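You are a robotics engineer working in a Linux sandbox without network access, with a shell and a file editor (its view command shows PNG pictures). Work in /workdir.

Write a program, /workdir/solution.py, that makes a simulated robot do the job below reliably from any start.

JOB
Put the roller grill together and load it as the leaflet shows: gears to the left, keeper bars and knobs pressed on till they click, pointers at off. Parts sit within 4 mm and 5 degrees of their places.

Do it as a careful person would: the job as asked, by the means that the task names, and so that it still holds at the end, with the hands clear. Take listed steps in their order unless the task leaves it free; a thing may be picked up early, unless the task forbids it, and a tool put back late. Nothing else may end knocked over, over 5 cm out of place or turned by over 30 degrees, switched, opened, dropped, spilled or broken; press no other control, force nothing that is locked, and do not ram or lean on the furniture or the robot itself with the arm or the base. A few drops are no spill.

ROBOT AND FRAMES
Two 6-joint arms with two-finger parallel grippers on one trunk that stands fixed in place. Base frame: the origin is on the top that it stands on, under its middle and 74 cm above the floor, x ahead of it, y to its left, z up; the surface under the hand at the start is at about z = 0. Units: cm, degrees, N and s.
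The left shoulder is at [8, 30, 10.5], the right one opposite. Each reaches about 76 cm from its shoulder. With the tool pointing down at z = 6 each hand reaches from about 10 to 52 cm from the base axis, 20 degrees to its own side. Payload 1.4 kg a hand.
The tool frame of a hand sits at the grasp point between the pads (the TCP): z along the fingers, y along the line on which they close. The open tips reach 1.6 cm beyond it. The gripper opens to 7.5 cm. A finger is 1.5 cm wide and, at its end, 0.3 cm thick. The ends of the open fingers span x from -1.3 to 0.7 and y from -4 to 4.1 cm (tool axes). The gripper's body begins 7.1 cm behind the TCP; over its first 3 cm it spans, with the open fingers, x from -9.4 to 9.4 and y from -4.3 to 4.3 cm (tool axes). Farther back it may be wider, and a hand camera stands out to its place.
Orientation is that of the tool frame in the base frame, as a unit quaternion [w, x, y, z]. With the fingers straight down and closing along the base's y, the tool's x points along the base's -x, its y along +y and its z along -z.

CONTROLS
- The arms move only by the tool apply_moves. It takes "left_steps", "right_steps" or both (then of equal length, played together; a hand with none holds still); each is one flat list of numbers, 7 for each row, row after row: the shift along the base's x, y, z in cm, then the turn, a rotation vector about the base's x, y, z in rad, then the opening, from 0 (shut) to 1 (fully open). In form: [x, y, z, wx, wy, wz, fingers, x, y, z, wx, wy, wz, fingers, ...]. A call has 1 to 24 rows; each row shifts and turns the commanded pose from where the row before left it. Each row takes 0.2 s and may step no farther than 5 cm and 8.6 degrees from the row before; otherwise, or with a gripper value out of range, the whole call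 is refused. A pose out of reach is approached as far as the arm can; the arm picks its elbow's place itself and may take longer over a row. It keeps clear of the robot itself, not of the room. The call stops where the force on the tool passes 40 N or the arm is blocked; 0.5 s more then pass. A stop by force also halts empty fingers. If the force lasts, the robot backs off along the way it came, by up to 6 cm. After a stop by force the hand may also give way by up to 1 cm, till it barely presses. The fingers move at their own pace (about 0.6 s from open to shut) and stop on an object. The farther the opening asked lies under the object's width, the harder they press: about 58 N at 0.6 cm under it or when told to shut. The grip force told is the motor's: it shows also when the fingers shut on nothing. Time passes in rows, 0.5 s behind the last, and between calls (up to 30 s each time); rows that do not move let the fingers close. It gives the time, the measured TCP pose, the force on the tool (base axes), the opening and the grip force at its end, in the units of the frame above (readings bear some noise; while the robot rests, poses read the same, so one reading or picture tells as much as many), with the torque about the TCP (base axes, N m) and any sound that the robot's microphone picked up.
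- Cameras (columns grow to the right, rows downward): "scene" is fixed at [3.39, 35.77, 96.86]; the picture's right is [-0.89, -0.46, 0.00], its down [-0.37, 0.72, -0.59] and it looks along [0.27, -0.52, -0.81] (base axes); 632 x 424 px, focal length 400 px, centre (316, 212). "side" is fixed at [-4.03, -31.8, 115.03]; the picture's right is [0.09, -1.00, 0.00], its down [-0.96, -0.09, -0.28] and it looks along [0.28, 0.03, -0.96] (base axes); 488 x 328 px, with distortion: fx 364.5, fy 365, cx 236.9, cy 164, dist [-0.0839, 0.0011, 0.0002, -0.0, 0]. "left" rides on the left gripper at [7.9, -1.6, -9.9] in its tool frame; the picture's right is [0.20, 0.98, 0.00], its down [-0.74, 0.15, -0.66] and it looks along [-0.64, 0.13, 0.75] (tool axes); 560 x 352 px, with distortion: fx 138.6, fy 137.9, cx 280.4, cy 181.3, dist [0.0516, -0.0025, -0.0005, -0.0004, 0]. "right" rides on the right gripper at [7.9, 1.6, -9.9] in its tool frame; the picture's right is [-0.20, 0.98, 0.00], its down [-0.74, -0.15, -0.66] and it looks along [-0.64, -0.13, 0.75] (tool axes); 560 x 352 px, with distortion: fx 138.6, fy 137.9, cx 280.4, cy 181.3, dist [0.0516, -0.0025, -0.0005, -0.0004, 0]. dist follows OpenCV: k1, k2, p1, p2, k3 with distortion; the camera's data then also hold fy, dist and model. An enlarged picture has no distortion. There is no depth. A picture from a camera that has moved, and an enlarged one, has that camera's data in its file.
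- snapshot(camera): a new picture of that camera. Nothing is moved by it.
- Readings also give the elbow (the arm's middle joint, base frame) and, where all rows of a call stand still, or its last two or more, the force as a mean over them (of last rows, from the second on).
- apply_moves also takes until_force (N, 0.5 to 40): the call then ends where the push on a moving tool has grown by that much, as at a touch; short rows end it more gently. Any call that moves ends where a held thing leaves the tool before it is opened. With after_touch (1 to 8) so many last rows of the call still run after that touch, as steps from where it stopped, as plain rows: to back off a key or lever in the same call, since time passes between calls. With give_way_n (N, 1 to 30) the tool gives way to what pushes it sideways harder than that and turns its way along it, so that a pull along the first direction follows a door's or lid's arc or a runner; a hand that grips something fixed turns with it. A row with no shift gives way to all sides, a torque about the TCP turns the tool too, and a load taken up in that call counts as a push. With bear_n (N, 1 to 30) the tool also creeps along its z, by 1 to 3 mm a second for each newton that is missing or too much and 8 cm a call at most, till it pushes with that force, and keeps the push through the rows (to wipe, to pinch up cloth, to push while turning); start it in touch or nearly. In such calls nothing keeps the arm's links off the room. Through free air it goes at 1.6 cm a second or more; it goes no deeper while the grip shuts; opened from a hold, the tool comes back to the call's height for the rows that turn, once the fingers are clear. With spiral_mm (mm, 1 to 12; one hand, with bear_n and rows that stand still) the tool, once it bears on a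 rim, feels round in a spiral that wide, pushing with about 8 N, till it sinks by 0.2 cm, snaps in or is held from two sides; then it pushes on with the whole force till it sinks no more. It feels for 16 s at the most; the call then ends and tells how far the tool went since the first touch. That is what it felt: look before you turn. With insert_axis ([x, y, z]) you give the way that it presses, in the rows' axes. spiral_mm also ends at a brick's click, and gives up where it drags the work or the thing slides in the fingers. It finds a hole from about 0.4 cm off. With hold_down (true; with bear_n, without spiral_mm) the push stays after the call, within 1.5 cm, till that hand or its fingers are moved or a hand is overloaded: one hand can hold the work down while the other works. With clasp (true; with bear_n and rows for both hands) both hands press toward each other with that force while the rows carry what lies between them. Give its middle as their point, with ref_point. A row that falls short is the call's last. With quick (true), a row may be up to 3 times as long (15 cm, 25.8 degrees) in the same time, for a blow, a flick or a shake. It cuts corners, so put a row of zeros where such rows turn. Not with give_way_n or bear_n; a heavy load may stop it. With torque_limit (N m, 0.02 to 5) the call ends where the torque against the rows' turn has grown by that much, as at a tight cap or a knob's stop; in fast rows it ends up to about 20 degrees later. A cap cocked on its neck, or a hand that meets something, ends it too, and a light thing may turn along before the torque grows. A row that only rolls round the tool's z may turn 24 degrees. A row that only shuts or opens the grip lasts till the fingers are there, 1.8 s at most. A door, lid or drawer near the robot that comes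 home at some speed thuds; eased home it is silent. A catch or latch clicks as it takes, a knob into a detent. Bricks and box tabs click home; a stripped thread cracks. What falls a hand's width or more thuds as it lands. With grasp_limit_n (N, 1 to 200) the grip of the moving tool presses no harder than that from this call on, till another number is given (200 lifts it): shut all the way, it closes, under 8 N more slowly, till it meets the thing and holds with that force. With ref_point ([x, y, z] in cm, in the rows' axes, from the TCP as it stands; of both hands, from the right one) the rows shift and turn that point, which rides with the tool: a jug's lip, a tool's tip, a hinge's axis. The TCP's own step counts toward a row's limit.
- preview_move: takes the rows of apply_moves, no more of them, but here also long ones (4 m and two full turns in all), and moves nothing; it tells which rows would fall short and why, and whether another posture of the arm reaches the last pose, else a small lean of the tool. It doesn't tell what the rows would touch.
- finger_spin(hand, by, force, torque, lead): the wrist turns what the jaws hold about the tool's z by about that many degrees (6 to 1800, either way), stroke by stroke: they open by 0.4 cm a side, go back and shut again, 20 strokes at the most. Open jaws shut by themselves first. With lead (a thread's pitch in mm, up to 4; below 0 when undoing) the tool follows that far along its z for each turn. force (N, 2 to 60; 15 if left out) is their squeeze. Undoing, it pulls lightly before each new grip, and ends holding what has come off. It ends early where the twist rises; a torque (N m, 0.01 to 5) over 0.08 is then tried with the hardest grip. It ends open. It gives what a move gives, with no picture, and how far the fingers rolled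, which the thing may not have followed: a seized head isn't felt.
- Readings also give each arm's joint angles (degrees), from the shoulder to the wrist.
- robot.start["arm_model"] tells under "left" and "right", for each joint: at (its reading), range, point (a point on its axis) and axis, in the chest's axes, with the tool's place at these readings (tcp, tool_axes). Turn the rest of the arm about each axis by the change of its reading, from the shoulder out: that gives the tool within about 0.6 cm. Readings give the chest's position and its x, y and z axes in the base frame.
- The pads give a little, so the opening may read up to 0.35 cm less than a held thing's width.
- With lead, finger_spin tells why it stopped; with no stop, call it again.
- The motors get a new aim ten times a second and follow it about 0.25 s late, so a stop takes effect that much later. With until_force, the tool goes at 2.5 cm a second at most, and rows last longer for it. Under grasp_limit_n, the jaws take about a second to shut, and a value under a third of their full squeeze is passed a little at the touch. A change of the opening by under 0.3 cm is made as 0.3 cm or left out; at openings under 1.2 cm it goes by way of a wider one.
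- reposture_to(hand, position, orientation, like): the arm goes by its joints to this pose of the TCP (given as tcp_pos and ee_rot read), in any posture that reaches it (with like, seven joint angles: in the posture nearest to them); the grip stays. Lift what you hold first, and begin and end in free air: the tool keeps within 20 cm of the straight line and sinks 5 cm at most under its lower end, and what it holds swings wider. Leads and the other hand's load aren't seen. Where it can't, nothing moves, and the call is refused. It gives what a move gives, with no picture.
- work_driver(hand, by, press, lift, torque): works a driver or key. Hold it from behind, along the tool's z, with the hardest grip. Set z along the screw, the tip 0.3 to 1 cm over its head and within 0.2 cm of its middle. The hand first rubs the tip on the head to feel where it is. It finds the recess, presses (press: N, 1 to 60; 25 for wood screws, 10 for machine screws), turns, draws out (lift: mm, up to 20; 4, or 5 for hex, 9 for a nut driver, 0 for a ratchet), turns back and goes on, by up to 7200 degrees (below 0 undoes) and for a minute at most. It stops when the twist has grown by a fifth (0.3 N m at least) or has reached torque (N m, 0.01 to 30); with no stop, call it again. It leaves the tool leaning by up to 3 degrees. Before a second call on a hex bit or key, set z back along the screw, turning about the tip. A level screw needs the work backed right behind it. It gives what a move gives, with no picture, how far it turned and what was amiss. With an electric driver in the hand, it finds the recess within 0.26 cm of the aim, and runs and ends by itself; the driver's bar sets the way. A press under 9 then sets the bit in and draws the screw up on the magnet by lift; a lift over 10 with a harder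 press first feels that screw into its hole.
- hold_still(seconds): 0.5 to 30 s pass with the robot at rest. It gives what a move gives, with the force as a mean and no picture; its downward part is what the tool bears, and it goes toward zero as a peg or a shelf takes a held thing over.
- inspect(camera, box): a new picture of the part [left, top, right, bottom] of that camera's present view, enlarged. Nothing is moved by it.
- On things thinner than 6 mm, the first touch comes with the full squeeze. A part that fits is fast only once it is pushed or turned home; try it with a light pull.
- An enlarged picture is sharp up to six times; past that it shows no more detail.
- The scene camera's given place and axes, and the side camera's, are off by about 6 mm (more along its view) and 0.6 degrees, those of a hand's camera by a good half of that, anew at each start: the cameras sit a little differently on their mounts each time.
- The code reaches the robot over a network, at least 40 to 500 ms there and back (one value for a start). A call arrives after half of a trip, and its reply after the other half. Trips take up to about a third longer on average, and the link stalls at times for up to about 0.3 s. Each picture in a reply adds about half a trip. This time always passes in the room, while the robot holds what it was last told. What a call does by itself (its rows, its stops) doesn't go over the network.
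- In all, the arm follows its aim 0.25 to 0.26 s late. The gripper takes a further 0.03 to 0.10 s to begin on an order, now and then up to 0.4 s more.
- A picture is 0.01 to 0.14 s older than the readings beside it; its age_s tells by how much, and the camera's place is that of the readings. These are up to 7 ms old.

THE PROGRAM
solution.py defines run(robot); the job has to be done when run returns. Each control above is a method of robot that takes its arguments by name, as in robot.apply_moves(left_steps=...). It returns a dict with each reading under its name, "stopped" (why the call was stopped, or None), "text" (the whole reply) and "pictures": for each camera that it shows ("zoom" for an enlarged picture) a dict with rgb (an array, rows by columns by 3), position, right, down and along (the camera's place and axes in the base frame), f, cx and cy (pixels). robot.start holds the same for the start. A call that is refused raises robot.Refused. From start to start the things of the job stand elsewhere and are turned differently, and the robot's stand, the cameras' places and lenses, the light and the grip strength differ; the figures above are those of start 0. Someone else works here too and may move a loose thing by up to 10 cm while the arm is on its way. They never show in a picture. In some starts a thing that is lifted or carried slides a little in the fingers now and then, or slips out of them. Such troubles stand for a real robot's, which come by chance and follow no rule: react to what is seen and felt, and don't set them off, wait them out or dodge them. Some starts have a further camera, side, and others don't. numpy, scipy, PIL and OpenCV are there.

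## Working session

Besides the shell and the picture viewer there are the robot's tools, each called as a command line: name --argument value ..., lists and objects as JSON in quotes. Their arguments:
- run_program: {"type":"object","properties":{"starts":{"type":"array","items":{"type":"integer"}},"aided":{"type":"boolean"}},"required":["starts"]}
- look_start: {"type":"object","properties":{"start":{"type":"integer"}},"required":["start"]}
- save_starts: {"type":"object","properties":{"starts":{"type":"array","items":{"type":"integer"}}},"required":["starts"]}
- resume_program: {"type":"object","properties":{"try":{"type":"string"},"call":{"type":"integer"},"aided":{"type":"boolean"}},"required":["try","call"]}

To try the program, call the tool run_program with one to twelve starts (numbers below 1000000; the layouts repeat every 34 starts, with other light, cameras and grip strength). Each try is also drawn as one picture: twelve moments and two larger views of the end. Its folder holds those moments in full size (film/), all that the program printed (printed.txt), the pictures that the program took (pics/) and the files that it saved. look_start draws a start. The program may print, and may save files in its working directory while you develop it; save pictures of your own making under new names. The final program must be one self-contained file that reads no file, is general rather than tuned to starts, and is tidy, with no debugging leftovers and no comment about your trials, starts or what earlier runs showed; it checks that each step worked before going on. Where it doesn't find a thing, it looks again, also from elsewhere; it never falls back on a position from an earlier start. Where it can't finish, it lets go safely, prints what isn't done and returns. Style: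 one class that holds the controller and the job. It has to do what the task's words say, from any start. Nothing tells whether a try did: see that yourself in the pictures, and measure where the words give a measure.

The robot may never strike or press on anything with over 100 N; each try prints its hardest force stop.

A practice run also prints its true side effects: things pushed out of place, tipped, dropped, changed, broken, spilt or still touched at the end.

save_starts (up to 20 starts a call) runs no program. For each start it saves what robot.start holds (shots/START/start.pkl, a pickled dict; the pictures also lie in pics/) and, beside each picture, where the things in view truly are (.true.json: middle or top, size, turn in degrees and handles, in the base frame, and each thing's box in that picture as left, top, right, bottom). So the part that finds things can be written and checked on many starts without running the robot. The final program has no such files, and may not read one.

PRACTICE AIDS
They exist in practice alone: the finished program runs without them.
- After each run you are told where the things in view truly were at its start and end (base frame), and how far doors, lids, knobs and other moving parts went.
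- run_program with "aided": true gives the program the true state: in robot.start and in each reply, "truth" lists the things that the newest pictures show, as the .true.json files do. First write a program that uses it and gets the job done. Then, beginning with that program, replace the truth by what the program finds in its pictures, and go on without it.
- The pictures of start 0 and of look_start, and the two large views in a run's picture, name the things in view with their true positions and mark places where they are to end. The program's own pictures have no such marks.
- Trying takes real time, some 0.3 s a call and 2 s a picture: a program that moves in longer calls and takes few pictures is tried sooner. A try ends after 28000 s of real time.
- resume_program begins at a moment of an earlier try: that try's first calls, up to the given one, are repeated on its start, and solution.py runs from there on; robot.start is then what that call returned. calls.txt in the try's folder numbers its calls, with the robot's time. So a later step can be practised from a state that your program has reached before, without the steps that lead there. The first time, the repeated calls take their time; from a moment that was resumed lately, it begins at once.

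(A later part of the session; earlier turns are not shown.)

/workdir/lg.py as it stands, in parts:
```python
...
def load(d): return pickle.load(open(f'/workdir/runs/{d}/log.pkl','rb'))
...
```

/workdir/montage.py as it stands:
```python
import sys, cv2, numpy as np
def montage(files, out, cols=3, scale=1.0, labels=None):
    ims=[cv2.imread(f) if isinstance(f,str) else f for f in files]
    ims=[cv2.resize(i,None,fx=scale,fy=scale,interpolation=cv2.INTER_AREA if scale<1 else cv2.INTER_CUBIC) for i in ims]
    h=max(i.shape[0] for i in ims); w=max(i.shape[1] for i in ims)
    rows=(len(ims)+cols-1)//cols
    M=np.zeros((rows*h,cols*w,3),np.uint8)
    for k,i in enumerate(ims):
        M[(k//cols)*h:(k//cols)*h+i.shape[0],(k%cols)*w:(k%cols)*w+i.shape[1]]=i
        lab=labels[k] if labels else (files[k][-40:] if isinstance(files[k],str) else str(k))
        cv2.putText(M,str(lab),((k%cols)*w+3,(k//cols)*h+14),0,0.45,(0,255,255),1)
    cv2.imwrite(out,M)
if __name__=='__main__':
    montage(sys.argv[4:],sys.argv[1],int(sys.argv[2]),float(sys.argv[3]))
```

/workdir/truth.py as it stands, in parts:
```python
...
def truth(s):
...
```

```bash
cd /workdir && cat src/f_see.py src/g_plan.py src/h_job.py
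```

```text
    # ------------------------------------------------------------ looking

    def look_from_above(self, arm, target, reach, earlier=()):
        """Takes the hand camera to a steep view of a point, unlike the earlier joint angles; false if it can't."""
        count = 1500
        slants = self.random.normal(0, 0.4, (count, 3)) * (1, 1, 0)
        ranges = reach * self.random.uniform(0.85, 1.2, count)
        sights = pose(target, slants) @ spins(Z, self.random.uniform(-np.pi, np.pi, count)) @ pose(ranges[:, None] * Z, np.pi * X)
        tools = sights @ pose(vectors=self.random.normal((0, 0.17, 0), (0.12, 0.03, 0), (count, 3))) @ pose(-arm.mount[:3, 3])
        angles, spare = angles_for(arm, tools)
        costs = 4 * length(slants) ** 2 + 3 * np.abs(np.log(ranges / reach)) + 0.3 * length(angles - arm.angles)
        costs += sum(3 * np.exp(-length((angles - past) * (2, 2, 2, 1.5, 1.5, 1)) ** 2) for past in earlier)
        chosen = [index for index in np.argsort(costs) if spare[index] > 4 * DEGREE][:60]
        if chosen:
            gaps = self.clearance(arm, angles[chosen], arm.opening)[1].min(1)
            chosen = np.array(chosen)[gaps > 4]
        return any(self.travel(arm, angles[index]) for index in chosen[:3])

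    def picture(self, arm, points):
        """A view from the hand camera that is enlarged to show these points."""
        eye, lens = arm.hand @ arm.mount, self.robot.start["pictures"][arm.name]
        local = carry(inverse(eye), points)
        flat = np.clip(local[:, :2] / np.maximum(local[:, 2:], 0.1), -2, 2)
        pixels = (lens["cx"], lens["cy"]) + lens["f"] * flat * (1 + lens["dist"][0] * length(flat)[:, None] ** 2)
        size = np.array(lens["rgb"].shape[1::-1])
        low, high = np.clip([pixels.min(0) - 6, pixels.max(0) + 6], 0, size)
        half = np.maximum((high - low) / 2, size / 10)
        middle = np.clip((low + high) / 2, half, size - half)
        reply = self.robot.inspect(camera=arm.name, box=np.r_[middle - half, middle + half].round().astype(int).tolist())
        view = make_view(reply["pictures"]["zoom"], eye)
        view.arm, view.screens = arm, [(make_shape(gripper_solids(arm.width), 20), arm.hand, 0.25)]
        return view

    def best_fit(self, view, shape, guess, doubt, screens=(), tries=1, enough=0.72):
        """The best of several fits, which begin at the guess and at likely poses around it."""
        best = fit(view, shape, guess, doubt, screens)
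        for _ in range(tries - 1):
            if best.score < enough:
                start = guess @ untwist(self.random.multivariate_normal(np.zeros(6), doubt))
                best = max(best, fit(view, shape, guess, doubt, screens, start), key=lambda item: item.score)
        return best

    # ------------------------------------------------------------ calibrating the arms on the grill

    def calibrate(self):
        """Learns how each arm differs from its model, from views of its fingers and of the grill.

        For each arm the state holds the joints' offsets, the camera's offset on its mount and the foot's shift;
        then come the grill's x, y and heading.
        """
        errors = np.r_[np.array([1, 0.7, 0.7, 3, 2, 2]) * DEGREE, 0.3, 0.3, 0.4, [0.4 * DEGREE] * 3, 1, 1, 0.2]
        self.state, self.state_doubt = np.zeros(33), np.diag(np.r_[errors, errors, 0, 0, 0]) ** 2
        for number, arm in enumerate(self.arms):
            self.park(self.arms[1 - number])
            earlier, good = [], 0
            while good < 6 and len(earlier) < 14:
                self.look_from_above(arm, self.grill.pose[:3, 3] + 6 * Z, 34, earlier)
                earlier.append(arm.angles)
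                good += self.learn_from_grill(arm, number)
                if len(earlier) <= 2:
                    self.learn_from_fingers(arm, number)
            if good < 3:
                raise Stuck(f"the {arm.name} camera can't make out the grill")

    def learn_from_fingers(self, arm, number):
        view = self.picture(arm, carry(arm.hand, FINGERS.corners))
        view.screens = [(make_shape([(box((-9, 0.8), (-8, 8), (-9, -4.6)), DARK)], 20), arm.hand, 0)]
        self.learn(view, FINGERS, lambda states: inverse(arm.given_mount @ untwist(states[..., 15 * number + 6:][..., :6])),
                   spread(0.02, 0.001), 0.5)

    def learn_from_grill(self, arm, number):
        def predict(states):
            own, grill = states[..., 15 * number:], states[..., 30:]
            hands = pose(own[..., 12:15] - arm.shift) @ tool_at(arm, arm.readings + own[..., :6])
            eyes = hands @ arm.given_mount @ untwist(own[..., 6:12])
            return inverse(eyes) @ pose(grill * (1, 1, 0), grill * (0, 0, 1))

        view = self.picture(arm, carry(self.grill.pose, GRILL.shape.corners * (1.3, 1.4, 1)))
        for attempt in range(2):
            if attempt or not self.state_doubt[30, 30]:
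                place = self.spot_grill(view)
                if place is None:
                    return False
                self.state[30:] = *place[:2, 3], heading(place)
                self.state_doubt[30:], self.state_doubt[:, 30:] = 0, 0
                self.state_doubt[30:, 30:] = np.diag([2, 2, 0.08]) ** 2
            if self.learn(view, GRILL.shape, predict, spread_from(inverse(predict(self.state)), ARM_DOUBT), 0.7):
                self.grill.pose = pose(self.state[30:] * (1, 1, 0), self.state[30:] * (0, 0, 1))
                return True
        return False

    def learn(self, view, shape, predict, noise, enough):
        """A Kalman update from a fit of a shape, whose pose before the camera follows from the state by predict."""
        def slopes(state):
            return twist(inverse(predict(state)) @ predict(state + 1e-5 * np.eye(len(state)))).T / 1e-5

        prior, doubt = self.state, self.state_doubt
        expected = slopes(prior) @ doubt @ slopes(prior).T + noise
        found = self.best_fit(view, shape, view.eye @ predict(prior), 3 * expected, tries=25, enough=enough + 0.03)
        seen, state = inverse(view.eye) @ found.pose, prior
        surprise = twist(inverse(predict(prior)) @ seen)
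        if found.score < enough or surprise @ np.linalg.solve(expected + found.doubt, surprise) > 60:
            return False
        for _ in range(3):
            slope = slopes(state)
            gain = doubt @ slope.T @ np.linalg.inv(slope @ doubt @ slope.T + found.doubt + noise)
            state = prior + gain @ (twist(inverse(predict(state)) @ seen) + slope @ (state - prior))
        self.state, self.state_doubt = state, doubt - gain @ slope @ doubt
        for arm, own in zip(self.arms, state[:30].reshape(2, 15)):
            arm.offsets, arm.mount, arm.shift = own[:6], arm.given_mount @ untwist(own[6:12]), own[12:]
        self.note(self.reply)
        return True

    def find_leaflet(self, arm):
        """Finds the leaflet that stands behind the grill, so that the arms can keep off it."""
        guess = pose((52, self.grill.pose[1, 3] + 4, 0), -np.pi / 2 * Z)
        earlier = []
        for _ in range(4):
            self.look_from_above(arm, carry(guess, (0, 0, 8)), 45, earlier)
            earlier.append(arm.angles)
            view = self.picture(arm, carry(guess, LEAFLET.shape.corners * (1.6, 1.3, 1.2)))
            found = self.best_fit(view, LEAFLET.shape, guess, spread(4, 0.006, 0.2, 0.05), [(GRILL.shape, self.grill.pose, 0.3)], 30, 0.85)
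            if found.score > 0.75 and found.share > 0.5:
                self.things.append(Record(kind=LEAFLET, pose=found.pose, seat=None))
                return found.pose[1, 3]
        raise Stuck("the leaflet can't be made out, so the arms can't keep off it")

    # ------------------------------------------------------------ choosing arm and grasp

    def reach_costs(self, arm, tools, rise):
        """What it costs to bring the hand straight down to these poses from so high above, and the angles on the way."""
        angles, spare = angles_for(arm, pose(np.multiply.outer((0, rise / 2, rise), Z)) @ tools[..., None, :, :])
        spare = spare.min(-1)
        slant = np.arccos(np.clip(-tools[..., 2, 2], -1, 1))
        return np.where(spare > 2 * DEGREE, 3 * np.exp(-np.maximum(spare, 0) / (5 * DEGREE)) + (slant / 0.8) ** 2, np.inf), angles

    def stations(self, arm, thing, place, grasps, rise, seating):
        """For each grasp, the cost and the tool pose of the best way to hold the thing at this place."""
        kind = thing.kind
        tools = place @ alike(kind)[:, None] @ grasps
        costs, angles = self.reach_costs(arm, tools, rise)
        costs += (tools[..., 2, 1] / 0.35) ** 2
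        possible = np.isfinite(costs)
        if possible.any():
            floor = place[2, 3] - kind.height if not seating else 0
            points, gaps = self.clearance(arm, angles[possible], kind.width + (kind.play if seating else 1.0), ignored=[thing])
            fingers = np.minimum(gaps, points[..., 2] - floor)[..., :FINGER_BEADS].min((1, 2))
            body = gaps[..., FINGER_BEADS:].min((1, 2))
            costs[possible] += np.where((fingers > -0.08) & (body > 0), 0, np.inf)
            costs[possible] += 3 * np.maximum(1 - fingers / 0.35, 0) ** 2 + 4 * np.maximum(1 - body / 1.8, 0) ** 2
        best = costs.argmin(0), np.arange(len(grasps))
        return costs[best], tools[best]

    def seat_pose(self, kind, seat):
        """Where a thing is let go over its seat in the grill."""
        return self.grill.pose @ pose(kind.drop * Z) @ seat

    def plan(self, things, seat):
        """The cheapest way to get one of these things to the seat, if need be by laying it down on the way."""
        kind = things[0].kind
        grasps, plans = kind.grasps, []
        for thing in things:
            takes = [self.stations(arm, thing, thing.pose, grasps.poses, LIFT, False) for arm in self.arms]
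            gives = [self.stations(arm, thing, self.seat_pose(kind, seat), grasps.poses, kind.entry + 0.7, True)[0] for arm in self.arms]
            starts = np.array([costs for costs, _ in takes]) + grasps.costs
            totals = starts + gives
            number, index = np.unravel_index(totals.argmin(), totals.shape)
            plans.append(Record(thing=thing, starts=starts, ends=np.array(gives) + grasps.costs, takes=takes,
                                cost=totals.min(), number=number, index=index, spot=None))
        best = min(plans, key=lambda item: item.cost)
        easiest = min(plans, key=lambda item: item.starts.min())
        if best.cost > easiest.starts.min() + easiest.ends.min() + RELAY_COST:
            best = min([best, *self.relays(easiest)], key=lambda item: item.cost)
        if np.isfinite(best.cost):
            best.arm, best.grasp = self.arms[best.number], inverse(best.thing.pose) @ best.takes[best.number][1][best.index]
            return best
        return None

    def relays(self, plan):
        """Plans that lay the thing on a free spot of the table, from where another grasp can take it on."""
        thing, kind = plan.thing, plan.thing.kind
        spots = pose(box(range(8, 52, 3), range(-54, 55, 4), [kind.height]))[:, None] @ spins(Z, np.radians(range(0, 360, 30)))
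        spots = spots.reshape(-1, 4, 4)
        room_left = self.free_room(carry(spots, kind.balls[:, :3]), thing).min(1)
        spots, room_left = spots[room_left > 3.5], room_left[room_left > 3.5]
        costs = 8 / room_left
        for others in (plan.starts, plan.ends):
            options = [self.reach_costs(arm, spots[:, None] @ kind.grasps.poses[index], LIFT)[0].ravel() + own[index]
                       for arm, own in zip(self.arms, others) for index in np.argsort(own)[:16] if np.isfinite(own[index])]
            costs = costs + np.min(options + [np.full(len(spots), np.inf)], axis=0)
        for index in [index for index in np.argsort(costs) if np.isfinite(costs[index])][:40:2]:
            there = np.array([self.stations(arm, thing, spots[index], kind.grasps.poses, LIFT, False)[0] for arm in self.arms])
            totals = plan.starts + there
            number, grasp = np.unravel_index(totals.argmin(), totals.shape)
            cost = totals.min() + (there + plan.ends).min() + 8 / room_left[index] + RELAY_COST - 2
            yield Record(thing=thing, takes=plan.takes, cost=cost, number=number, index=grasp, spot=spots[index])

    def free_room(self, points, moved):
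        """How far points over the table lie from its edges and from all that stands on it but the moved thing."""
        gaps = np.minimum(distance(points, ROOM + self.clutter), -distance(points, [self.table]))
        for thing in self.things:
            if thing is not moved:
                gaps = np.minimum(gaps, distance(carry(inverse(thing.pose), points), [around(thing.kind.blocks)]))
        return gaps

    # ------------------------------------------------------------ taking and placing

    def sight(self, view, thing, doubt, tries=1):
        """Fits a thing to the view, from its known pose with this doubt; takes over the pose if the fit is good."""
        screens = [(other.kind.shape, other.pose, 0.15) for other in self.things if other is not thing]
        found = self.best_fit(view, thing.kind.shape, thing.pose, doubt, screens, tries)
        if found.score > 0.5:
            thing.pose = found.pose
        return found.score > 0.5

    def sight_loose(self, arm, thing, shift):
        view = self.picture(arm, carry(thing.pose, thing.kind.shape.corners + 2 * np.sign(thing.kind.shape.corners)))
        doubt = spread(shift, 0.02, 0.15, shift / length(thing.kind.shape.corners).max())
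        good = self.sight(view, thing, doubt + spread_from(inverse(thing.pose) @ view.eye, VIEW_DOUBT), 8)
        thing.pose = levelled(thing.kind, thing.pose)
        return good

    def sight_grill(self, view, shift):
        grill = self.grill
        grill.pose = pose(grill.pose[:3, 3] * (1, 1, 0), heading(grill.pose) * Z)
        good = self.sight(view, grill, spread(shift, 0, 0, shift / 20) + spread_from(inverse(grill.pose) @ view.eye, VIEW_DOUBT), 8)
        for thing in self.things:
            if thing.seat is not None:
                thing.pose = grill.pose @ thing.seat
        return good

    def sight_load(self, view):
        arm = view.arm
        good = self.sight(view, arm.load, spread_from(inverse(arm.load.grip), GRIP_DOUBT), 8)
        arm.load.grip = inverse(arm.hand) @ arm.load.pose
        return good

    def leaned_back(self, arm, angles, rise):
        """The joint angles after the shoulder alone has raised the hand by so much."""
        reach = length(tool_at(arm, angles)[:2, 3] - arm.points[0, :2])
        return angles - np.eye(6)[1] * rise / max(reach, 20)

    def hover(self, arm, tool):
        """Takes the hand to a pose a little above this one."""
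        angles, spare = angles_for(arm, pose(4 * Z) @ tool)
        return self.travel(arm, angles if spare > DEGREE else self.leaned_back(arm, angles_for(arm, tool)[0], 4))

    def pick(self, plan):
        arm, thing, kind = plan.arm, plan.thing, plan.thing.kind
        grip = inverse(plan.grasp)
        self.park(self.arms[arm is self.arms[0]])
        arm.opening = kind.width + 1.7
        if not self.hover(arm, pose(LIFT * Z) @ thing.pose @ plan.grasp) or not self.sight_loose(arm, thing, 0.6):
            return False
        self.steer(arm, grip, pose(LIFT * Z) @ thing.pose, 0.4, 2)
        if not self.sight_loose(arm, thing, 0.2):
            return False
        self.steer(arm, grip, pose(LIFT / 2 * Z) @ thing.pose, 0.25, 2)
        self.steer(arm, grip, thing.pose, 0.15, 3)
        thing.grip = inverse(arm.hand) @ thing.pose
        thing.grip[1, 3] = grip[1, 3]
        self.set_fingers(arm, 0, kind.squeeze)
        arm.load = thing
        self.slide(arm, pose(LIFT * Z) @ arm.hand, 0.8)
        return self.sight_load(self.picture(arm, carry(thing.pose, kind.shape.corners * 1.3)))

    def look_at_seat(self, arm, seat, shift):
        kind = arm.load.kind
        view = self.picture(arm, np.vstack([carry(arm.load.pose, kind.shape.corners), carry(self.grill.pose @ seat, box((-9, 9), (-9, 9), [0]))]))
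        return self.sight_load(view) and self.sight_grill(view, shift)

    def mount(self, arm, seat):
        thing, kind = arm.load, arm.load.kind
        above = kind.entry + 0.7
        costs, tools = self.stations(arm, thing, self.seat_pose(kind, seat), inverse(thing.grip)[None], above, True)
        held = inverse(self.grill.pose) @ tools[0] @ thing.grip
        if not self.hover(arm, pose(above * Z) @ tools[0]) or not self.look_at_seat(arm, seat, 0.5):
            return False

        def lower(rise, tolerance, tries):
            upright = inverse(seat) @ pose(-kind.drop * Z) @ held
            return self.steer(arm, thing.grip @ inverse(upright), pose(rise * Z) @ self.seat_pose(kind, seat), tolerance, tries)

        for rise, tolerance in ((above + 0.6, 0.25), (kind.entry + 0.3, 0.1)):
            lower(rise, tolerance, 5)
            if not self.look_at_seat(arm, seat, 0.15):
                return False
        lower(kind.entry + 0.25, 0.08, 4)
        lags = arm.lags.copy()
        for rise in np.linspace(kind.entry, 0, int(kind.entry / 0.7) + 2)[1:]:
            lower(rise, 0.12, 2)
        self.look_at_seat(arm, seat, 0.15)
        if kind.clicks:
            for force in (8, 14, 20, 26, 32):
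                if not self.bear(arm, thing.pose[:3, 3], force):
                    break
            self.bear(arm, thing.pose[:3, 3], 0)
            self.look_at_seat(arm, seat, 0.15)
        arm.lags = lags
        self.set_fingers(arm, kind.width + kind.play)
        arm.load, thing.seat = None, seat
        thing.pose = self.grill.pose @ seat
        self.slide(arm, pose(min(above, 3) * Z) @ arm.hand, 0.8)
        self.drive(arm, np.linspace(arm.angles, self.leaned_back(arm, arm.angles, 3), 4)[1:])
        return True

    def lay_down(self, arm, spot):
        thing, kind = arm.load, arm.load.kind
        costs, tools = self.stations(arm, thing, spot, inverse(thing.grip)[None], LIFT, False)
        if not self.hover(arm, pose(LIFT * Z) @ tools[0]):
            return False
        self.sight_load(self.picture(arm, carry(thing.pose, kind.shape.corners * 1.3)))
        place = tools[0] @ thing.grip
        self.steer(arm, np.eye(4), pose(1.2 * Z) @ tools[0], 0.3, 2)
        self.slide(arm, pose(-0.1 * Z) @ tools[0], 0.4)
        self.set_fingers(arm, kind.width + 1.7)
        arm.load = None
        thing.pose = levelled(kind, thing.pose)
        self.slide(arm, pose((LIFT + 1) * Z) @ arm.hand, 0.8)
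        return True

    def install(self, kind, seat):
        for _ in range(6):
            plan = self.plan([thing for thing in self.things if thing.kind is kind and thing.seat is None], seat)
            if not self.pick(plan):
                self.recover(plan)
            elif plan.spot is not None:
                self.lay_down(plan.arm, plan.spot)
            elif self.mount(plan.arm, seat):
                return True
            else:
                self.recover(plan)
```

```bash
cd /workdir && cat dev.py x3.py mk.sh mock.py load.py sv.py ed.py truth.py && ls runs
```

```text
# ================= development only
import pickle, time, traceback
np.set_printoptions(precision=2,suppress=True,linewidth=190)
LOG=open('log.txt','w'); T0=time.process_time(); SHOTS=[]; COUNT=[0]
NAMES={'roller grill':GRILL,'drip pan':PAN,'steel roller':ROLLER,'keeper bar':KEEPER,'dial knob':KNOB,'bratwurst':BRATWURST}
def say(*a): print(f'[{COUNT[0]} {time.process_time()-T0:.0f}s]',*a,file=LOG,flush=True)
def brief(T): t=twist(T); return np.r_[t[:3],np.degrees(t[3:])]
def true_pose(t):
    c=np.array(t['centre'],float)
    if t['name']=='roller grill': c[2]=0
    return pose(c,Z*np.radians(t['yaw']))
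class Tap:
    def __init__(s,r): s.r=r; s.start=r.start; s.Refused=r.Refused; s.truth=r.start.get('truth')
    def __getattr__(s,n):
        f=getattr(s.r,n)
        def g(**k):
            COUNT[0]+=1; r=f(**k)
            if r.get('truth'): s.truth=r['truth']
            if r.get('stopped'): say('STOP',r['stopped'])
            for l in r['text'].split('\n'):
                if any(w in l for w in('sound','click','thud','short','heard')): say('TEXT',l[:200])
            return r
        return g
def overlay(view,shape,place,screens=(),im=None,col=(0,255,0)):
    if im is None: im=np.ascontiguousarray((view.colours-25).astype(np.uint8)[:,:,::-1])
    l=outline(view,shape,place,[*view.screens,*screens],600)
    for u in project(view,carry(inverse(view.eye)@place,l.points)).round().astype(int): im[u[1],u[0]]=col
    return im
class Dev(GrillBuilder):
    gauge=np.eye(4)
    def calibrate(self):
        super().calibrate()
        for o in self.state[:30].reshape(2,15): say('cal',np.degrees(o[:6]),o[6:9],o[12:])
        if self.robot.truth:
            g=[t for t in self.robot.truth if t['name']=='roller grill']
            if g: self.gauge=self.grill.pose@inverse(true_pose(g[0])); say('gauge',brief(self.gauge))
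    def picture(self,arm,points):
        v=super().picture(arm,points); v.id=len(SHOTS); v.call=COUNT[0]
        SHOTS.append(dict(png=cv2.imencode('.png',(v.colours-25).astype(np.uint8))[1],eye=v.eye,f=v.f,centre=v.centre,hand=arm.hand,width=arm.width,arm=arm.name,angles=arm.angles,readings=arm.readings,offsets=arm.offsets,mount=arm.mount,gauge=self.gauge,truth=self.robot.truth,fits=[],tag=getattr(self,'tag',''),call=COUNT[0]))
        return v
    def best_fit(self,view,shape,guess,doubt,screens=(),*a,**k):
        r=super().best_fit(view,shape,guess,doubt,screens,*a,**k)
        name=next((q.name for q in (*NAMES.values(),LEAFLET) if q.shape is shape),'fingers')
        SHOTS[view.id]['fits'].append(dict(name=name,guess=guess,doubt=doubt,pose=r.pose,score=r.score,share=r.share,screens=[(next((q.name for q in (*NAMES.values(),LEAFLET) if q.shape is s),None),p,g) for s,p,g in screens]))
        err=''
        if self.robot.truth:
            c=[inverse(self.gauge@true_pose(t))@r.pose for t in self.robot.truth if t['name'] in NAMES and NAMES[t['name']].shape is shape]
            if c: err='err '+str(brief(min(c,key=lambda T:length(T[:3,3]))))
        say(f'v{view.id} {name} {r.score:.2f} sh{r.share:.2f} d',brief(inverse(guess)@r.pose),err)
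        return r
    def travel(self,arm,goal,*a,**k):
        ok=super().travel(arm,goal,*a,**k)
        if not ok: say('travel failed',arm.name,np.degrees(goal),np.degrees(arm.angles))
        return ok
def finish(c):
    pickle.dump(SHOTS,open('shots.pkl','wb')); say('end',c.reply['time'])
class Exp(Dev):
    def spot_grill(self,view):
        return [true_pose(t) for t in self.robot.truth if t['name']=='roller grill'][0]@pose((1,-1,0),Z*0.04)
    def steer(self,arm,grip,goal,tol,tries=4):
        n=COUNT[0]; m=super().steer(arm,grip,goal,tol,tries); say(f' steer {COUNT[0]-n} calls miss {m:.2f}/{tol}',brief(inverse(goal)@arm.hand@grip),'F',np.array(self.reply[arm.name+'_contact_force'])); return m
    def bear(self,arm,point,force):
        ok=super().bear(arm,point,force); say(' bear',force,ok,'z',round(arm.hand[2,3],2),'F',np.array(self.reply[arm.name+'_contact_force'])); return ok
    def set_fingers(self,arm,o,force=200):
        super().set_fingers(arm,o,force); say(' fingers',o,'->',arm.width,self.reply[arm.name+'_grip_force'])
    def look_at_seat(self,arm,seat,shift):
        ok=super().look_at_seat(arm,seat,shift); say(' seat rel',ok,brief(inverse(self.grill.pose@seat)@arm.load.pose)); return ok
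    def pick(self,plan):
        say('PICK',plan.thing.kind.name,plan.arm.name,round(plan.cost,1),plan.thing.pose[:3,3],'relay' if plan.spot is not None else ''); return super().pick(plan)
    def recover(self,plan):
        arm=plan.arm; say('RECOVER')
        if arm.load and arm.width>0.5*arm.load.kind.width and 'left the tool' not in str(self.reply['stopped']): raise Stuck('holding')
        arm.load=None; arm.lags=np.array([-FRICTION,FRICTION]); self.set_fingers(arm,4.5); self.robot.snapshot(camera='scene')
        c=[self.gauge@true_pose(t) for t in self.robot.truth if NAMES.get(t['name']) is plan.thing.kind]
        plan.thing.pose=min(c,key=lambda T:length(T[:2,3]-plan.thing.pose[:2,3]))
    def mount(self,arm,seat):
        say('MOUNT'); return super().mount(arm,seat)
def run(robot):
    c=Exp(Tap(robot))
    try:
        c.grill=Record(kind=GRILL,pose=c.spot_grill(None),seat=None); c.things.append(c.grill)
        c.park(c.arms[0]); c.calibrate()
        mid=c.find_leaflet(c.arms[1]); c.things[-1].seat=None; c.unseen=[]; c.table=block((-6,74),(mid-56,mid+56),(-50,50))
        c.robot.snapshot(camera='scene')
        seen={}
        for t in list(robot.start['truth'])+list(c.robot.truth): seen[(t['name'],tuple(t['centre']))]=t
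        for t in seen.values():
            k=t['name']
            if k in NAMES and k!='roller grill': c.things.append(Record(kind=NAMES[k],pose=c.gauge@true_pose(t),seat=None))
            elif k in('roller rest','sausage board'):
                h=(7.5,12) if k=='roller rest' else (6,9); P=carry(true_pose(t),box((-h[0],h[0]),(-h[1],h[1]),[0])); c.clutter.append(block(*zip(P.min(0)[:2],P.max(0)[:2]),(0,2)))
        say([t.kind.name for t in c.things])
        for kind in PARTS:
            for seat in kind.seats:
                if not c.install(kind,seat): raise Stuck('mount')
        for a in c.arms: c.park(a)
    except Exception: say(traceback.format_exc())
    finally: finish(c)
#!/bin/bash
cat /workdir/src/[a-y]_*.py /workdir/dev.py /workdir/$1 > /workdir/solution.py; python -m py_compile /workdir/solution.py
import pickle,glob,time,sys
for _f in sorted(glob.glob('/workdir/src/[a-d]_*.py')): exec(open(_f).read())
exec(''.join(open(_f).read() for _f in sorted(glob.glob('/workdir/src/[e-y]_*.py'))))
from truth import truth
np.set_printoptions(precision=1,suppress=True,linewidth=190)
NAMES={'roller grill':GRILL,'drip pan':PAN,'steel roller':ROLLER,'keeper bar':KEEPER,'dial knob':KNOB,'bratwurst':BRATWURST}
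LEAF=pickle.load(open('/workdir/leaf.pkl','rb'))
def true_pose(t):
    c=np.array(t['centre'],float)
    if t['name']=='roller grill': c[2]=0
    return pose(c,Z*np.radians(t['yaw']))
class Mock(GrillBuilder):
    def __init__(s,n):
        super().__init__(Record(start=pickle.load(open(f'/workdir/shots/{n}/start.pkl','rb'))))
        tr=truth(n); s.unseen=[]
        for k,v in tr.items():
            for t in v:
                if k in NAMES: s.things.append(Record(kind=NAMES[k],pose=true_pose(t),seat=None))
                elif k in('roller rest','sausage board'):
                    h=(7.5,12) if k=='roller rest' else (6,9); P=carry(true_pose(t),box((-h[0],h[0]),(-h[1],h[1]),[0])); s.clutter.append(block(*zip(P.min(0)[:2],P.max(0)[:2]),(0,2)))
        s.grill=[t for t in s.things if t.kind is GRILL][0]
        x,y,a=LEAF[n]; s.things.append(Record(kind=LEAFLET,pose=pose((x,y,0),Z*np.radians(a)),seat=None)); s.table=block((-6,74),(y-56,y+56),(-50,50))
        for arm in s.arms: s.jump(arm,np.array([np.sign(arm.points[0, 1]) * 35, -15, 5, 65, 0, 0]) * DEGREE)
    def jump(s,arm,q): arm.angles=q; arm.hand=tool_at(arm,q)
if __name__=='__main__':
  for n in map(int,sys.argv[1:]) if sys.argv[1:] else range(34):
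    c=Mock(n); out=[]; t0=time.time()
    for kind in PARTS:
        o=kind.name[:2]+':'
        for seat in kind.seats:
            for hop in range(4):
                loose=[t for t in c.things if t.kind is kind and t.seat is None]
                if not loose: o+=' ?'; break
                p=c.plan(loose,seat)
                if p is None: o+=' FAIL'+str([t.pose[:2,3].round() for t in loose][0]); break
                o+=f' {p.arm.name[0].upper()}{p.cost:.0f}'
                if p.spot is not None: p.thing.pose=p.spot; o+='>'; continue
                p.thing.pose=c.grill.pose@seat; p.thing.seat=seat; break
        out.append(o.replace('> ','>'))
    print(n,' | '.join(out),f'{time.time()-t0:.0f}s',flush=True)
import pickle,glob,time,sys
for _f in ('a_head','b_shapes','c_vision','d_arm'): exec(open(f'/workdir/src/{_f}.py').read())
from montage import montage
np.set_printoptions(precision=2,suppress=True,linewidth=190)
KINDS={k.name:k.shape for k in (GRILL,LEAFLET,PAN,ROLLER,KEEPER,KNOB,BRATWURST)}; KINDS['fingers']=FINGERS
def shots(run): return pickle.load(open(glob.glob(f'/workdir/runs/{run}/shots.pkl')[0],'rb'))
def view_of(s):
    v=Record(eye=s['eye'],f=s['f'],centre=s['centre'],colours=cv2.imdecode(s['png'],1).astype(np.float32)+25)
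    v.screens=[(make_shape(gripper_solids(s['width']),20),s['hand'],0.25)]; return v
def brief(T): t=twist(T); return np.r_[t[:3],np.degrees(t[3:])]
def overlay(view,shape,place,screens=(),im=None,col=(0,255,0),z=1):
    if im is None: im=cv2.resize(np.ascontiguousarray((view.colours-25).astype(np.uint8)[:,:,::-1]),None,fx=z,fy=z,interpolation=cv2.INTER_CUBIC)
    l=outline(view,shape,place,[*view.screens,*screens],700)
    for u in ((project(view,carry(inverse(view.eye)@place,l.points))+0.5)*z).astype(int): im[u[1],u[0]:u[0]+1+(z>1)]=col
    return im
def true_pose(t):
    c=np.array(t['centre'],float)
    if t['name']=='roller grill': c[2]=0
    return pose(c,Z*np.radians(t['yaw']))
# sv.py run cols zoom ids...  -> m.png with last fit of each name drawn
exec(open('/workdir/load.py').read())
S=shots(sys.argv[1]); z=float(sys.argv[3]); ims=[]; labs=[]
for i in map(int,sys.argv[4:]):
    s=S[i]; v=view_of(s); im=cv2.resize(np.ascontiguousarray((v.colours-25).astype(np.uint8)[:,:,::-1]),None,fx=z,fy=z,interpolation=cv2.INTER_CUBIC if z>=1 else cv2.INTER_AREA); lab=f'v{i}'
    for f in {f['name']:f for f in s['fits']}.values() if s['tag']!='survey' else s['fits']:
        if f['name']=='fingers': v.screens=[]
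        overlay(v,KINDS[f['name']],f['pose'],[(KINDS[n],p,g) for n,p,g in f['screens'] if n],im,(0,255,0) if f['name']=='grill' else (255,255,0),z); lab+=f" {f['name'][:4]} {f['score']:.2f}"
    ims.append(im); labs.append(lab)
montage(ims,'/workdir/m.png',int(sys.argv[2]),1,labs)
def sub(f,a,b):
    f='/workdir/'+f; s=open(f).read(); assert s.count(a)==1,(f,s.count(a),a); open(f,'w').write(s.replace(a,b))
def cut(f,a,b,new):
    """replace from marker a up to (not including) marker b"""
    f='/workdir/'+f; s=open(f).read(); i=s.index(a); j=s.index(b,i+1) if b else len(s); open(f,'w').write(s[:i]+new+s[j:])
import json,pickle,glob,os
def truth(s):
    th={}
    for f in glob.glob(f'/workdir/shots/{s}/pics/*.true.json'):
        for t in json.load(open(f))['things']:
            th[(t['name'],tuple(t['centre']))]=t
    by={}
    for (n,c),t in sorted(th.items()): by.setdefault(n,[]).append(t)
    return by
003_start9
004_start9
005_start9
006_start1
006_start3
006_start5
006_start6
006_start7
006_start9
007_start9
008_start2
008_start9
009_start2
009_start9
011_start4
011_start9
012_start14
012_start5
013_start14
013_start5
014_start9
015_start1
015_start13
015_start3
015_start9
016_start9
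017_start13
018_start5
018_start9
019_start1
019_start13
020_start3
021_start1
021_start13
```

View /workdir/start0/pics/000_scene.png

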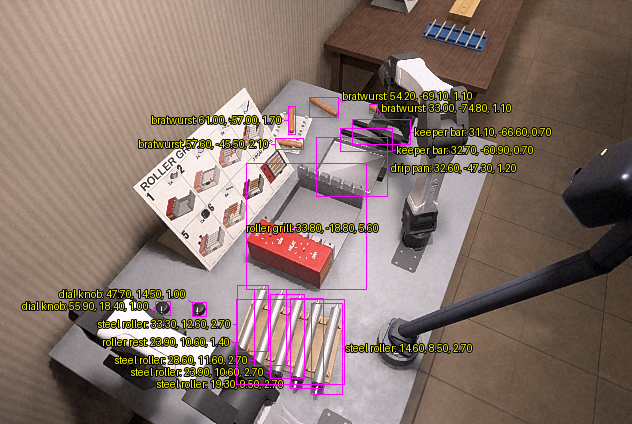

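```bash
cd /workdir && cat plot.py && (time python mock.py $(seq 0 16) > mock_a.txt & time python mock.py $(seq 17 33) > mock_b.txt; wait; cat mock_a.txt mock_b.txt)
```

```text
import numpy as np, cv2
def plot(series,size=(300,400),title='',xl=None,yl=None):
    h,w=size; im=np.full((h,w,3),255,np.uint8)
    xs=np.hstack([s[0] for s in series]); ys=np.hstack([s[1] for s in series])
    x0,x1=xl or (xs.min(),xs.max()); y0,y1=yl or (ys.min(),ys.max())
    f=lambda x,y:(int(30+(x-x0)/(x1-x0+1e-9)*(w-40)),int(h-20-(y-y0)/(y1-y0+1e-9)*(h-40)))
    for lo,hi,ax in((x0,x1,0),(y0,y1,1)):
        st=10**np.floor(np.log10((hi-lo+1e-9)/2.5)); st*=1 if (hi-lo)/st<12 else 2
        for v in np.arange(np.ceil(lo/st)*st,hi+1e-9,st):
            a,b=(f(v,y0),f(v,y1)) if ax==0 else (f(x0,v),f(x1,v)); cv2.line(im,a,b,(220,220,220))
            cv2.putText(im,'%g'%round(v,3),(a[0]-8,a[1]+14) if ax==0 else (0,a[1]+4),0,0.35,(0,0,0))
    for s,c in zip(series,[(200,0,0),(0,0,220),(0,150,0),(150,0,150),(0,140,200),(0,0,0)]*5):
        P=[f(x,y) for x,y in zip(*s[:2])]
        for i,p in enumerate(P):
            cv2.circle(im,p,2,c,-1)
            if i and len(s)<3: cv2.line(im,P[i-1],p,c)
    cv2.putText(im,title,(60,12),0,0.45,(0,0,0)); return im
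Still running in the background as job /tmp/bash_jobs.1000/9fa5cf4722b2 (pid 3925).
```

```bash
cd /workdir && cat mock_a.txt mock_b.txt; top -bn1 | head -15
```

```text
0 dr: R2 | ro: R0 R0 R1 R1 R1 | ke: R0 R0 | kn: L1 L1 | br: R2 R3 R4 R4 36s
1 dr: R1 | ro: L1 L1 L1 L1 L0 | ke: R2 R0 | kn: L1 L6>L0 | br: R1 R1 R2 R2 40s
2 dr: FAIL[ 27. -28.] | ro: L1 L1 L1 L1 L1 | ke: R2 R0 | kn: L1 L3 | br: R1 R1 R1 R7 41s
3 dr: R6>R1 | ro: R0 R1 R2 L4 L3 | ke: R0 R0 | kn: L2 L2 | br: R1 R2 R3 R3 34s
4 dr: FAIL[ 25. -32.] | ro: L2 L1 L1 L1 L1 | ke: R1 R0 | kn: L1 L1 | br: R1 R1 R1 R6 49s
5 dr: R1 | ro: R3 L3 L2 L1 L1 | ke: R1 R0 | kn: L2 L5 | br: R1 R1 R1 R5 38s
6 dr: R1 | ro: R1 R1 R1 L1 L1 | ke: R1 R0 | kn: L1 L1 | br: R2 R1 R1 R5 24s
7 dr: FAIL[ 25. -27.] | ro: L2 L2 L3 L4 L4>L0 | ke: R2 R0 | kn: L1 L3 | br: R1 R1 R1 R3 61s
8 dr: R5 | ro: L1 L1 L1 L1 L1 | ke: R0 R0 | kn: L6>R1 L3 | br: R1 R2 R4 FAIL[ 64. -28.] 35s
9 dr: R1 | ro: L1 L1 L1 L1 R7 | ke: R1 R0 | kn: L1 L2 | br: R1 R1 R2 R2 41s
10 dr: R1 | ro: L1 L1 L1 L1 L2 | ke: R2 R0 | kn: L2 L14>L0 | br: R1 R1 R2 R2 47s
11 dr: L2 | ro: L0 L0 L0 L1 L1 | ke: R4>L0 R1 | kn: L0 L5>L0 | br: L1 R3 R3 R2 61s
12 dr: R1 | ro: L2 L1 L1 L1 L2 | ke: R1 R0 | kn: L1 L2 | br: R1 R1 R2 FAIL[ 56. -28.] 43s
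17 dr: R1 | ro: L1 L1 L1 L1 L1 | ke: R1 R0 | kn: L1 L1 | br: R1 R1 R3 R3 37s
18 dr: R1 | ro: L1 L0 L0 L1 L1 | ke: R4>L0 R1 | kn: L2 L1 | br: R2 R2 R2 R2 44s
19 dr: R1 | ro: R1 L1 L1 L1 L1 | ke: R1 R0 | kn: L1 L3 | br: R1 R1 R2 R3 45s
20 dr: R2 | ro: R0 R1 R1 R2 L3 | ke: R0 R0 | kn: L2 L6>R0 | br: R1 R2 R2 R4 36s
21 dr: R1 | ro: R1 R1 L2 L1 L1 | ke: R1 R0 | kn: L1 L2 | br: R1 R1 R2 R3 54s
22 dr: R1 | ro: R1 L1 L1 L1 L1 | ke: R1 R0 | kn: L1 L2 | br: R2 R2 R2 R3 32s
23 dr: R7 | ro: R1 L1 L1 L1 L1 | ke: R0 R0 | kn: L1 L3 | br: R1 R2 R2 R2 34s
24 dr: R1 | ro: L3 L2 L2 L1 L5 | ke: R1 R0 | kn: L1 L1 | br: R1 R1 R2 R2 51s
25 dr: R2 | ro: R1 R1 R1 R3 L3 | ke: R0 R0 | kn: L1 L6>R0 | br: R1 R2 R2 R5 32s
26 dr: R1 | ro: R2 R3 L2 L1 L1 | ke: R1 R0 | kn: L1 L2 | br: R2 R2 R2 FAIL[ 67. -54.] 43s
27 dr: R1 | ro: L2 L1 L1 L1 L5>R0 | ke: R1 R0 | kn: L1 L1 | br: R2 R2 R2 R3 66s
28 dr: R1 | ro: L1 L1 L1 L1 L4>L0 | ke: R4 R0 | kn: L2 L4 | br: R2 R2 R2 R2 66s
29 dr: FAIL[ 26. -33.] | ro: L1 L1 L1 L1 R4 | ke: R0 R0 | kn: L2 L6>R1 | br: R1 R1 R2 R5 57s
top - 04:03:35 up  1:40,  0 users,  load average: 4.13, 3.49, 2.05
Tasks: 87 total, 3 running, 84 sleep, 0 d-sleep, 0 stopped, 0 zombie
%Cpu(s): 93.2 us,  2.3 sy,  0.0 ni,  0.0 id,  0.0 wa,  0.0 hi,  0.0 si,  4.5 st 
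MiB Mem :   3984.7 total,   3089.5 free,    533.7 used,    586.5 buff/cache     
MiB Swap:      0.0 total,      0.0 free,      0.0 used.   3451.0 avail Mem 

  PID USER      PR  NI    VIRT    RES    SHR S  %CPU  %MEM     TIME+ COMMAND
 3932 agent     20   0  497356 130504  46188 R  99.9   3.2   9:49.00 python3.13
 3933 agent     20   0  505392 138152  46296 R  90.4   3.4   9:50.30 python3.13
  675 root      20   0       0      0      0 I   4.8   0.0   0:21.04 kdamond.0
    1 root      10 -10   66148  13604   9976 S   0.0   0.3   0:27.33 process_a+
    2 root      20   0       0      0      0 S   0.0   0.0   0:00.00 kthreadd
    3 root      20   0       0      0      0 S   0.0   0.0   0:00.00 pool_work+
    4 root       0 -20       0      0      0 I   0.0   0.0   0:00.00 kworker/R+
    5 root       0 -20       0      0      0 I   0.0   0.0   0:00.00 kworker/R+
```

```bash
cd /workdir && cat > top.py <<'EOF'
# top.py cols starts... -> m.png top-down plots
import sys,pickle,numpy as np,cv2
from truth import truth
from montage import montage
LEAF=pickle.load(open('/workdir/leaf.pkl','rb'))
def draw(n,S=3):
    im=np.full((90*S,170*S,3),255,np.uint8)
    f=lambda p:np.round(np.c_[(85-p[:,1])*S,(80-p[:,0])*S]).astype(np.int32)
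    def rect(c,yaw,hx,hy,col,t=1):
        a=np.radians(yaw); R=np.array([[np.cos(a),-np.sin(a)],[np.sin(a),np.cos(a)]])
        P=np.array([[hx[0],hy[0]],[hx[1],hy[0]],[hx[1],hy[1]],[hx[0],hy[1]]])@R.T+c[:2]
        cv2.fillPoly(im,[f(P)],col) if t<0 else cv2.polylines(im,[f(P)],True,col,t)
    x,y,a=LEAF[n]; rect(np.array([34,y]),0,(-40,40),(-60,60),(200,200,200)); rect(np.array([x,y]),a,(-21.2,21.2),(0,15),(0,160,200))
    for s in(-30,30):
        c=tuple(f(np.array([[6,s]]))[0]); cv2.circle(im,c,5*S,(0,0,0),-1); cv2.circle(im,c,46*S,(225,225,225)); cv2.circle(im,c,60*S,(225,225,225))
    for k,v in sorted(truth(n).items(),key=lambda kv:kv[0] not in('roller rest','sausage board')):
        for t in v:
            c=np.array(t['centre']); w=t['yaw']
            if k=='roller grill': rect(c,w,(-14.8,14.8),(-10.5,10.5),(0,0,0)); rect(c,w,(-14.8,-7.2),(-10.5,10.5),(0,0,220),-1)
            elif k=='drip pan': rect(c,w,(-9.15,9.15),(-8.6,10.4),(200,100,0)); rect(c,w,(-2.2,2.2),(-10.4,-8.6),(0,0,0),-1)
            elif k=='steel roller': rect(c,w,(-9.3,9.3),(-1.3,1.3),(130,130,130),-1); rect(c,w,(-9.3,-8.6),(-1.5,1.5),(0,0,0),-1)
            elif k=='keeper bar': rect(c,w,(-.8,.8),(-10.5,10.5),(0,0,0),-1)
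            elif k=='dial knob': cv2.circle(im,tuple(f(c[None])[0]),int(1.6*S),(150,0,150),-1)
            elif k=='bratwurst': rect(c,w,(-6.7,6.7),(-1.1,1.1),(60,120,220),-1)
            elif k=='roller rest': rect(c,w,(-7.5,7.5),(-12,12),(100,180,220))
            elif k=='sausage board': rect(c,w,(-6,6),(-9,9),(0,160,0))
    return im
if __name__=='__main__':
    ns=list(map(int,sys.argv[2:])); montage([draw(n) for n in ns],'/workdir/m.png',int(sys.argv[1]),1,[str(n) for n in ns])
EOF
python top.py 3 2 4 7 29 33 8 12 26 30 31 32 10; cat mock_a.txt mock_b.txt | grep -E "^(13|14|15|16|30|31|32|33) "
```

```text
13 dr: R1 | ro: R2 R2 L2 L1 L1 | ke: R1 R0 | kn: L1 L6>R0 | br: R1 R1 R1 R3 51s
```

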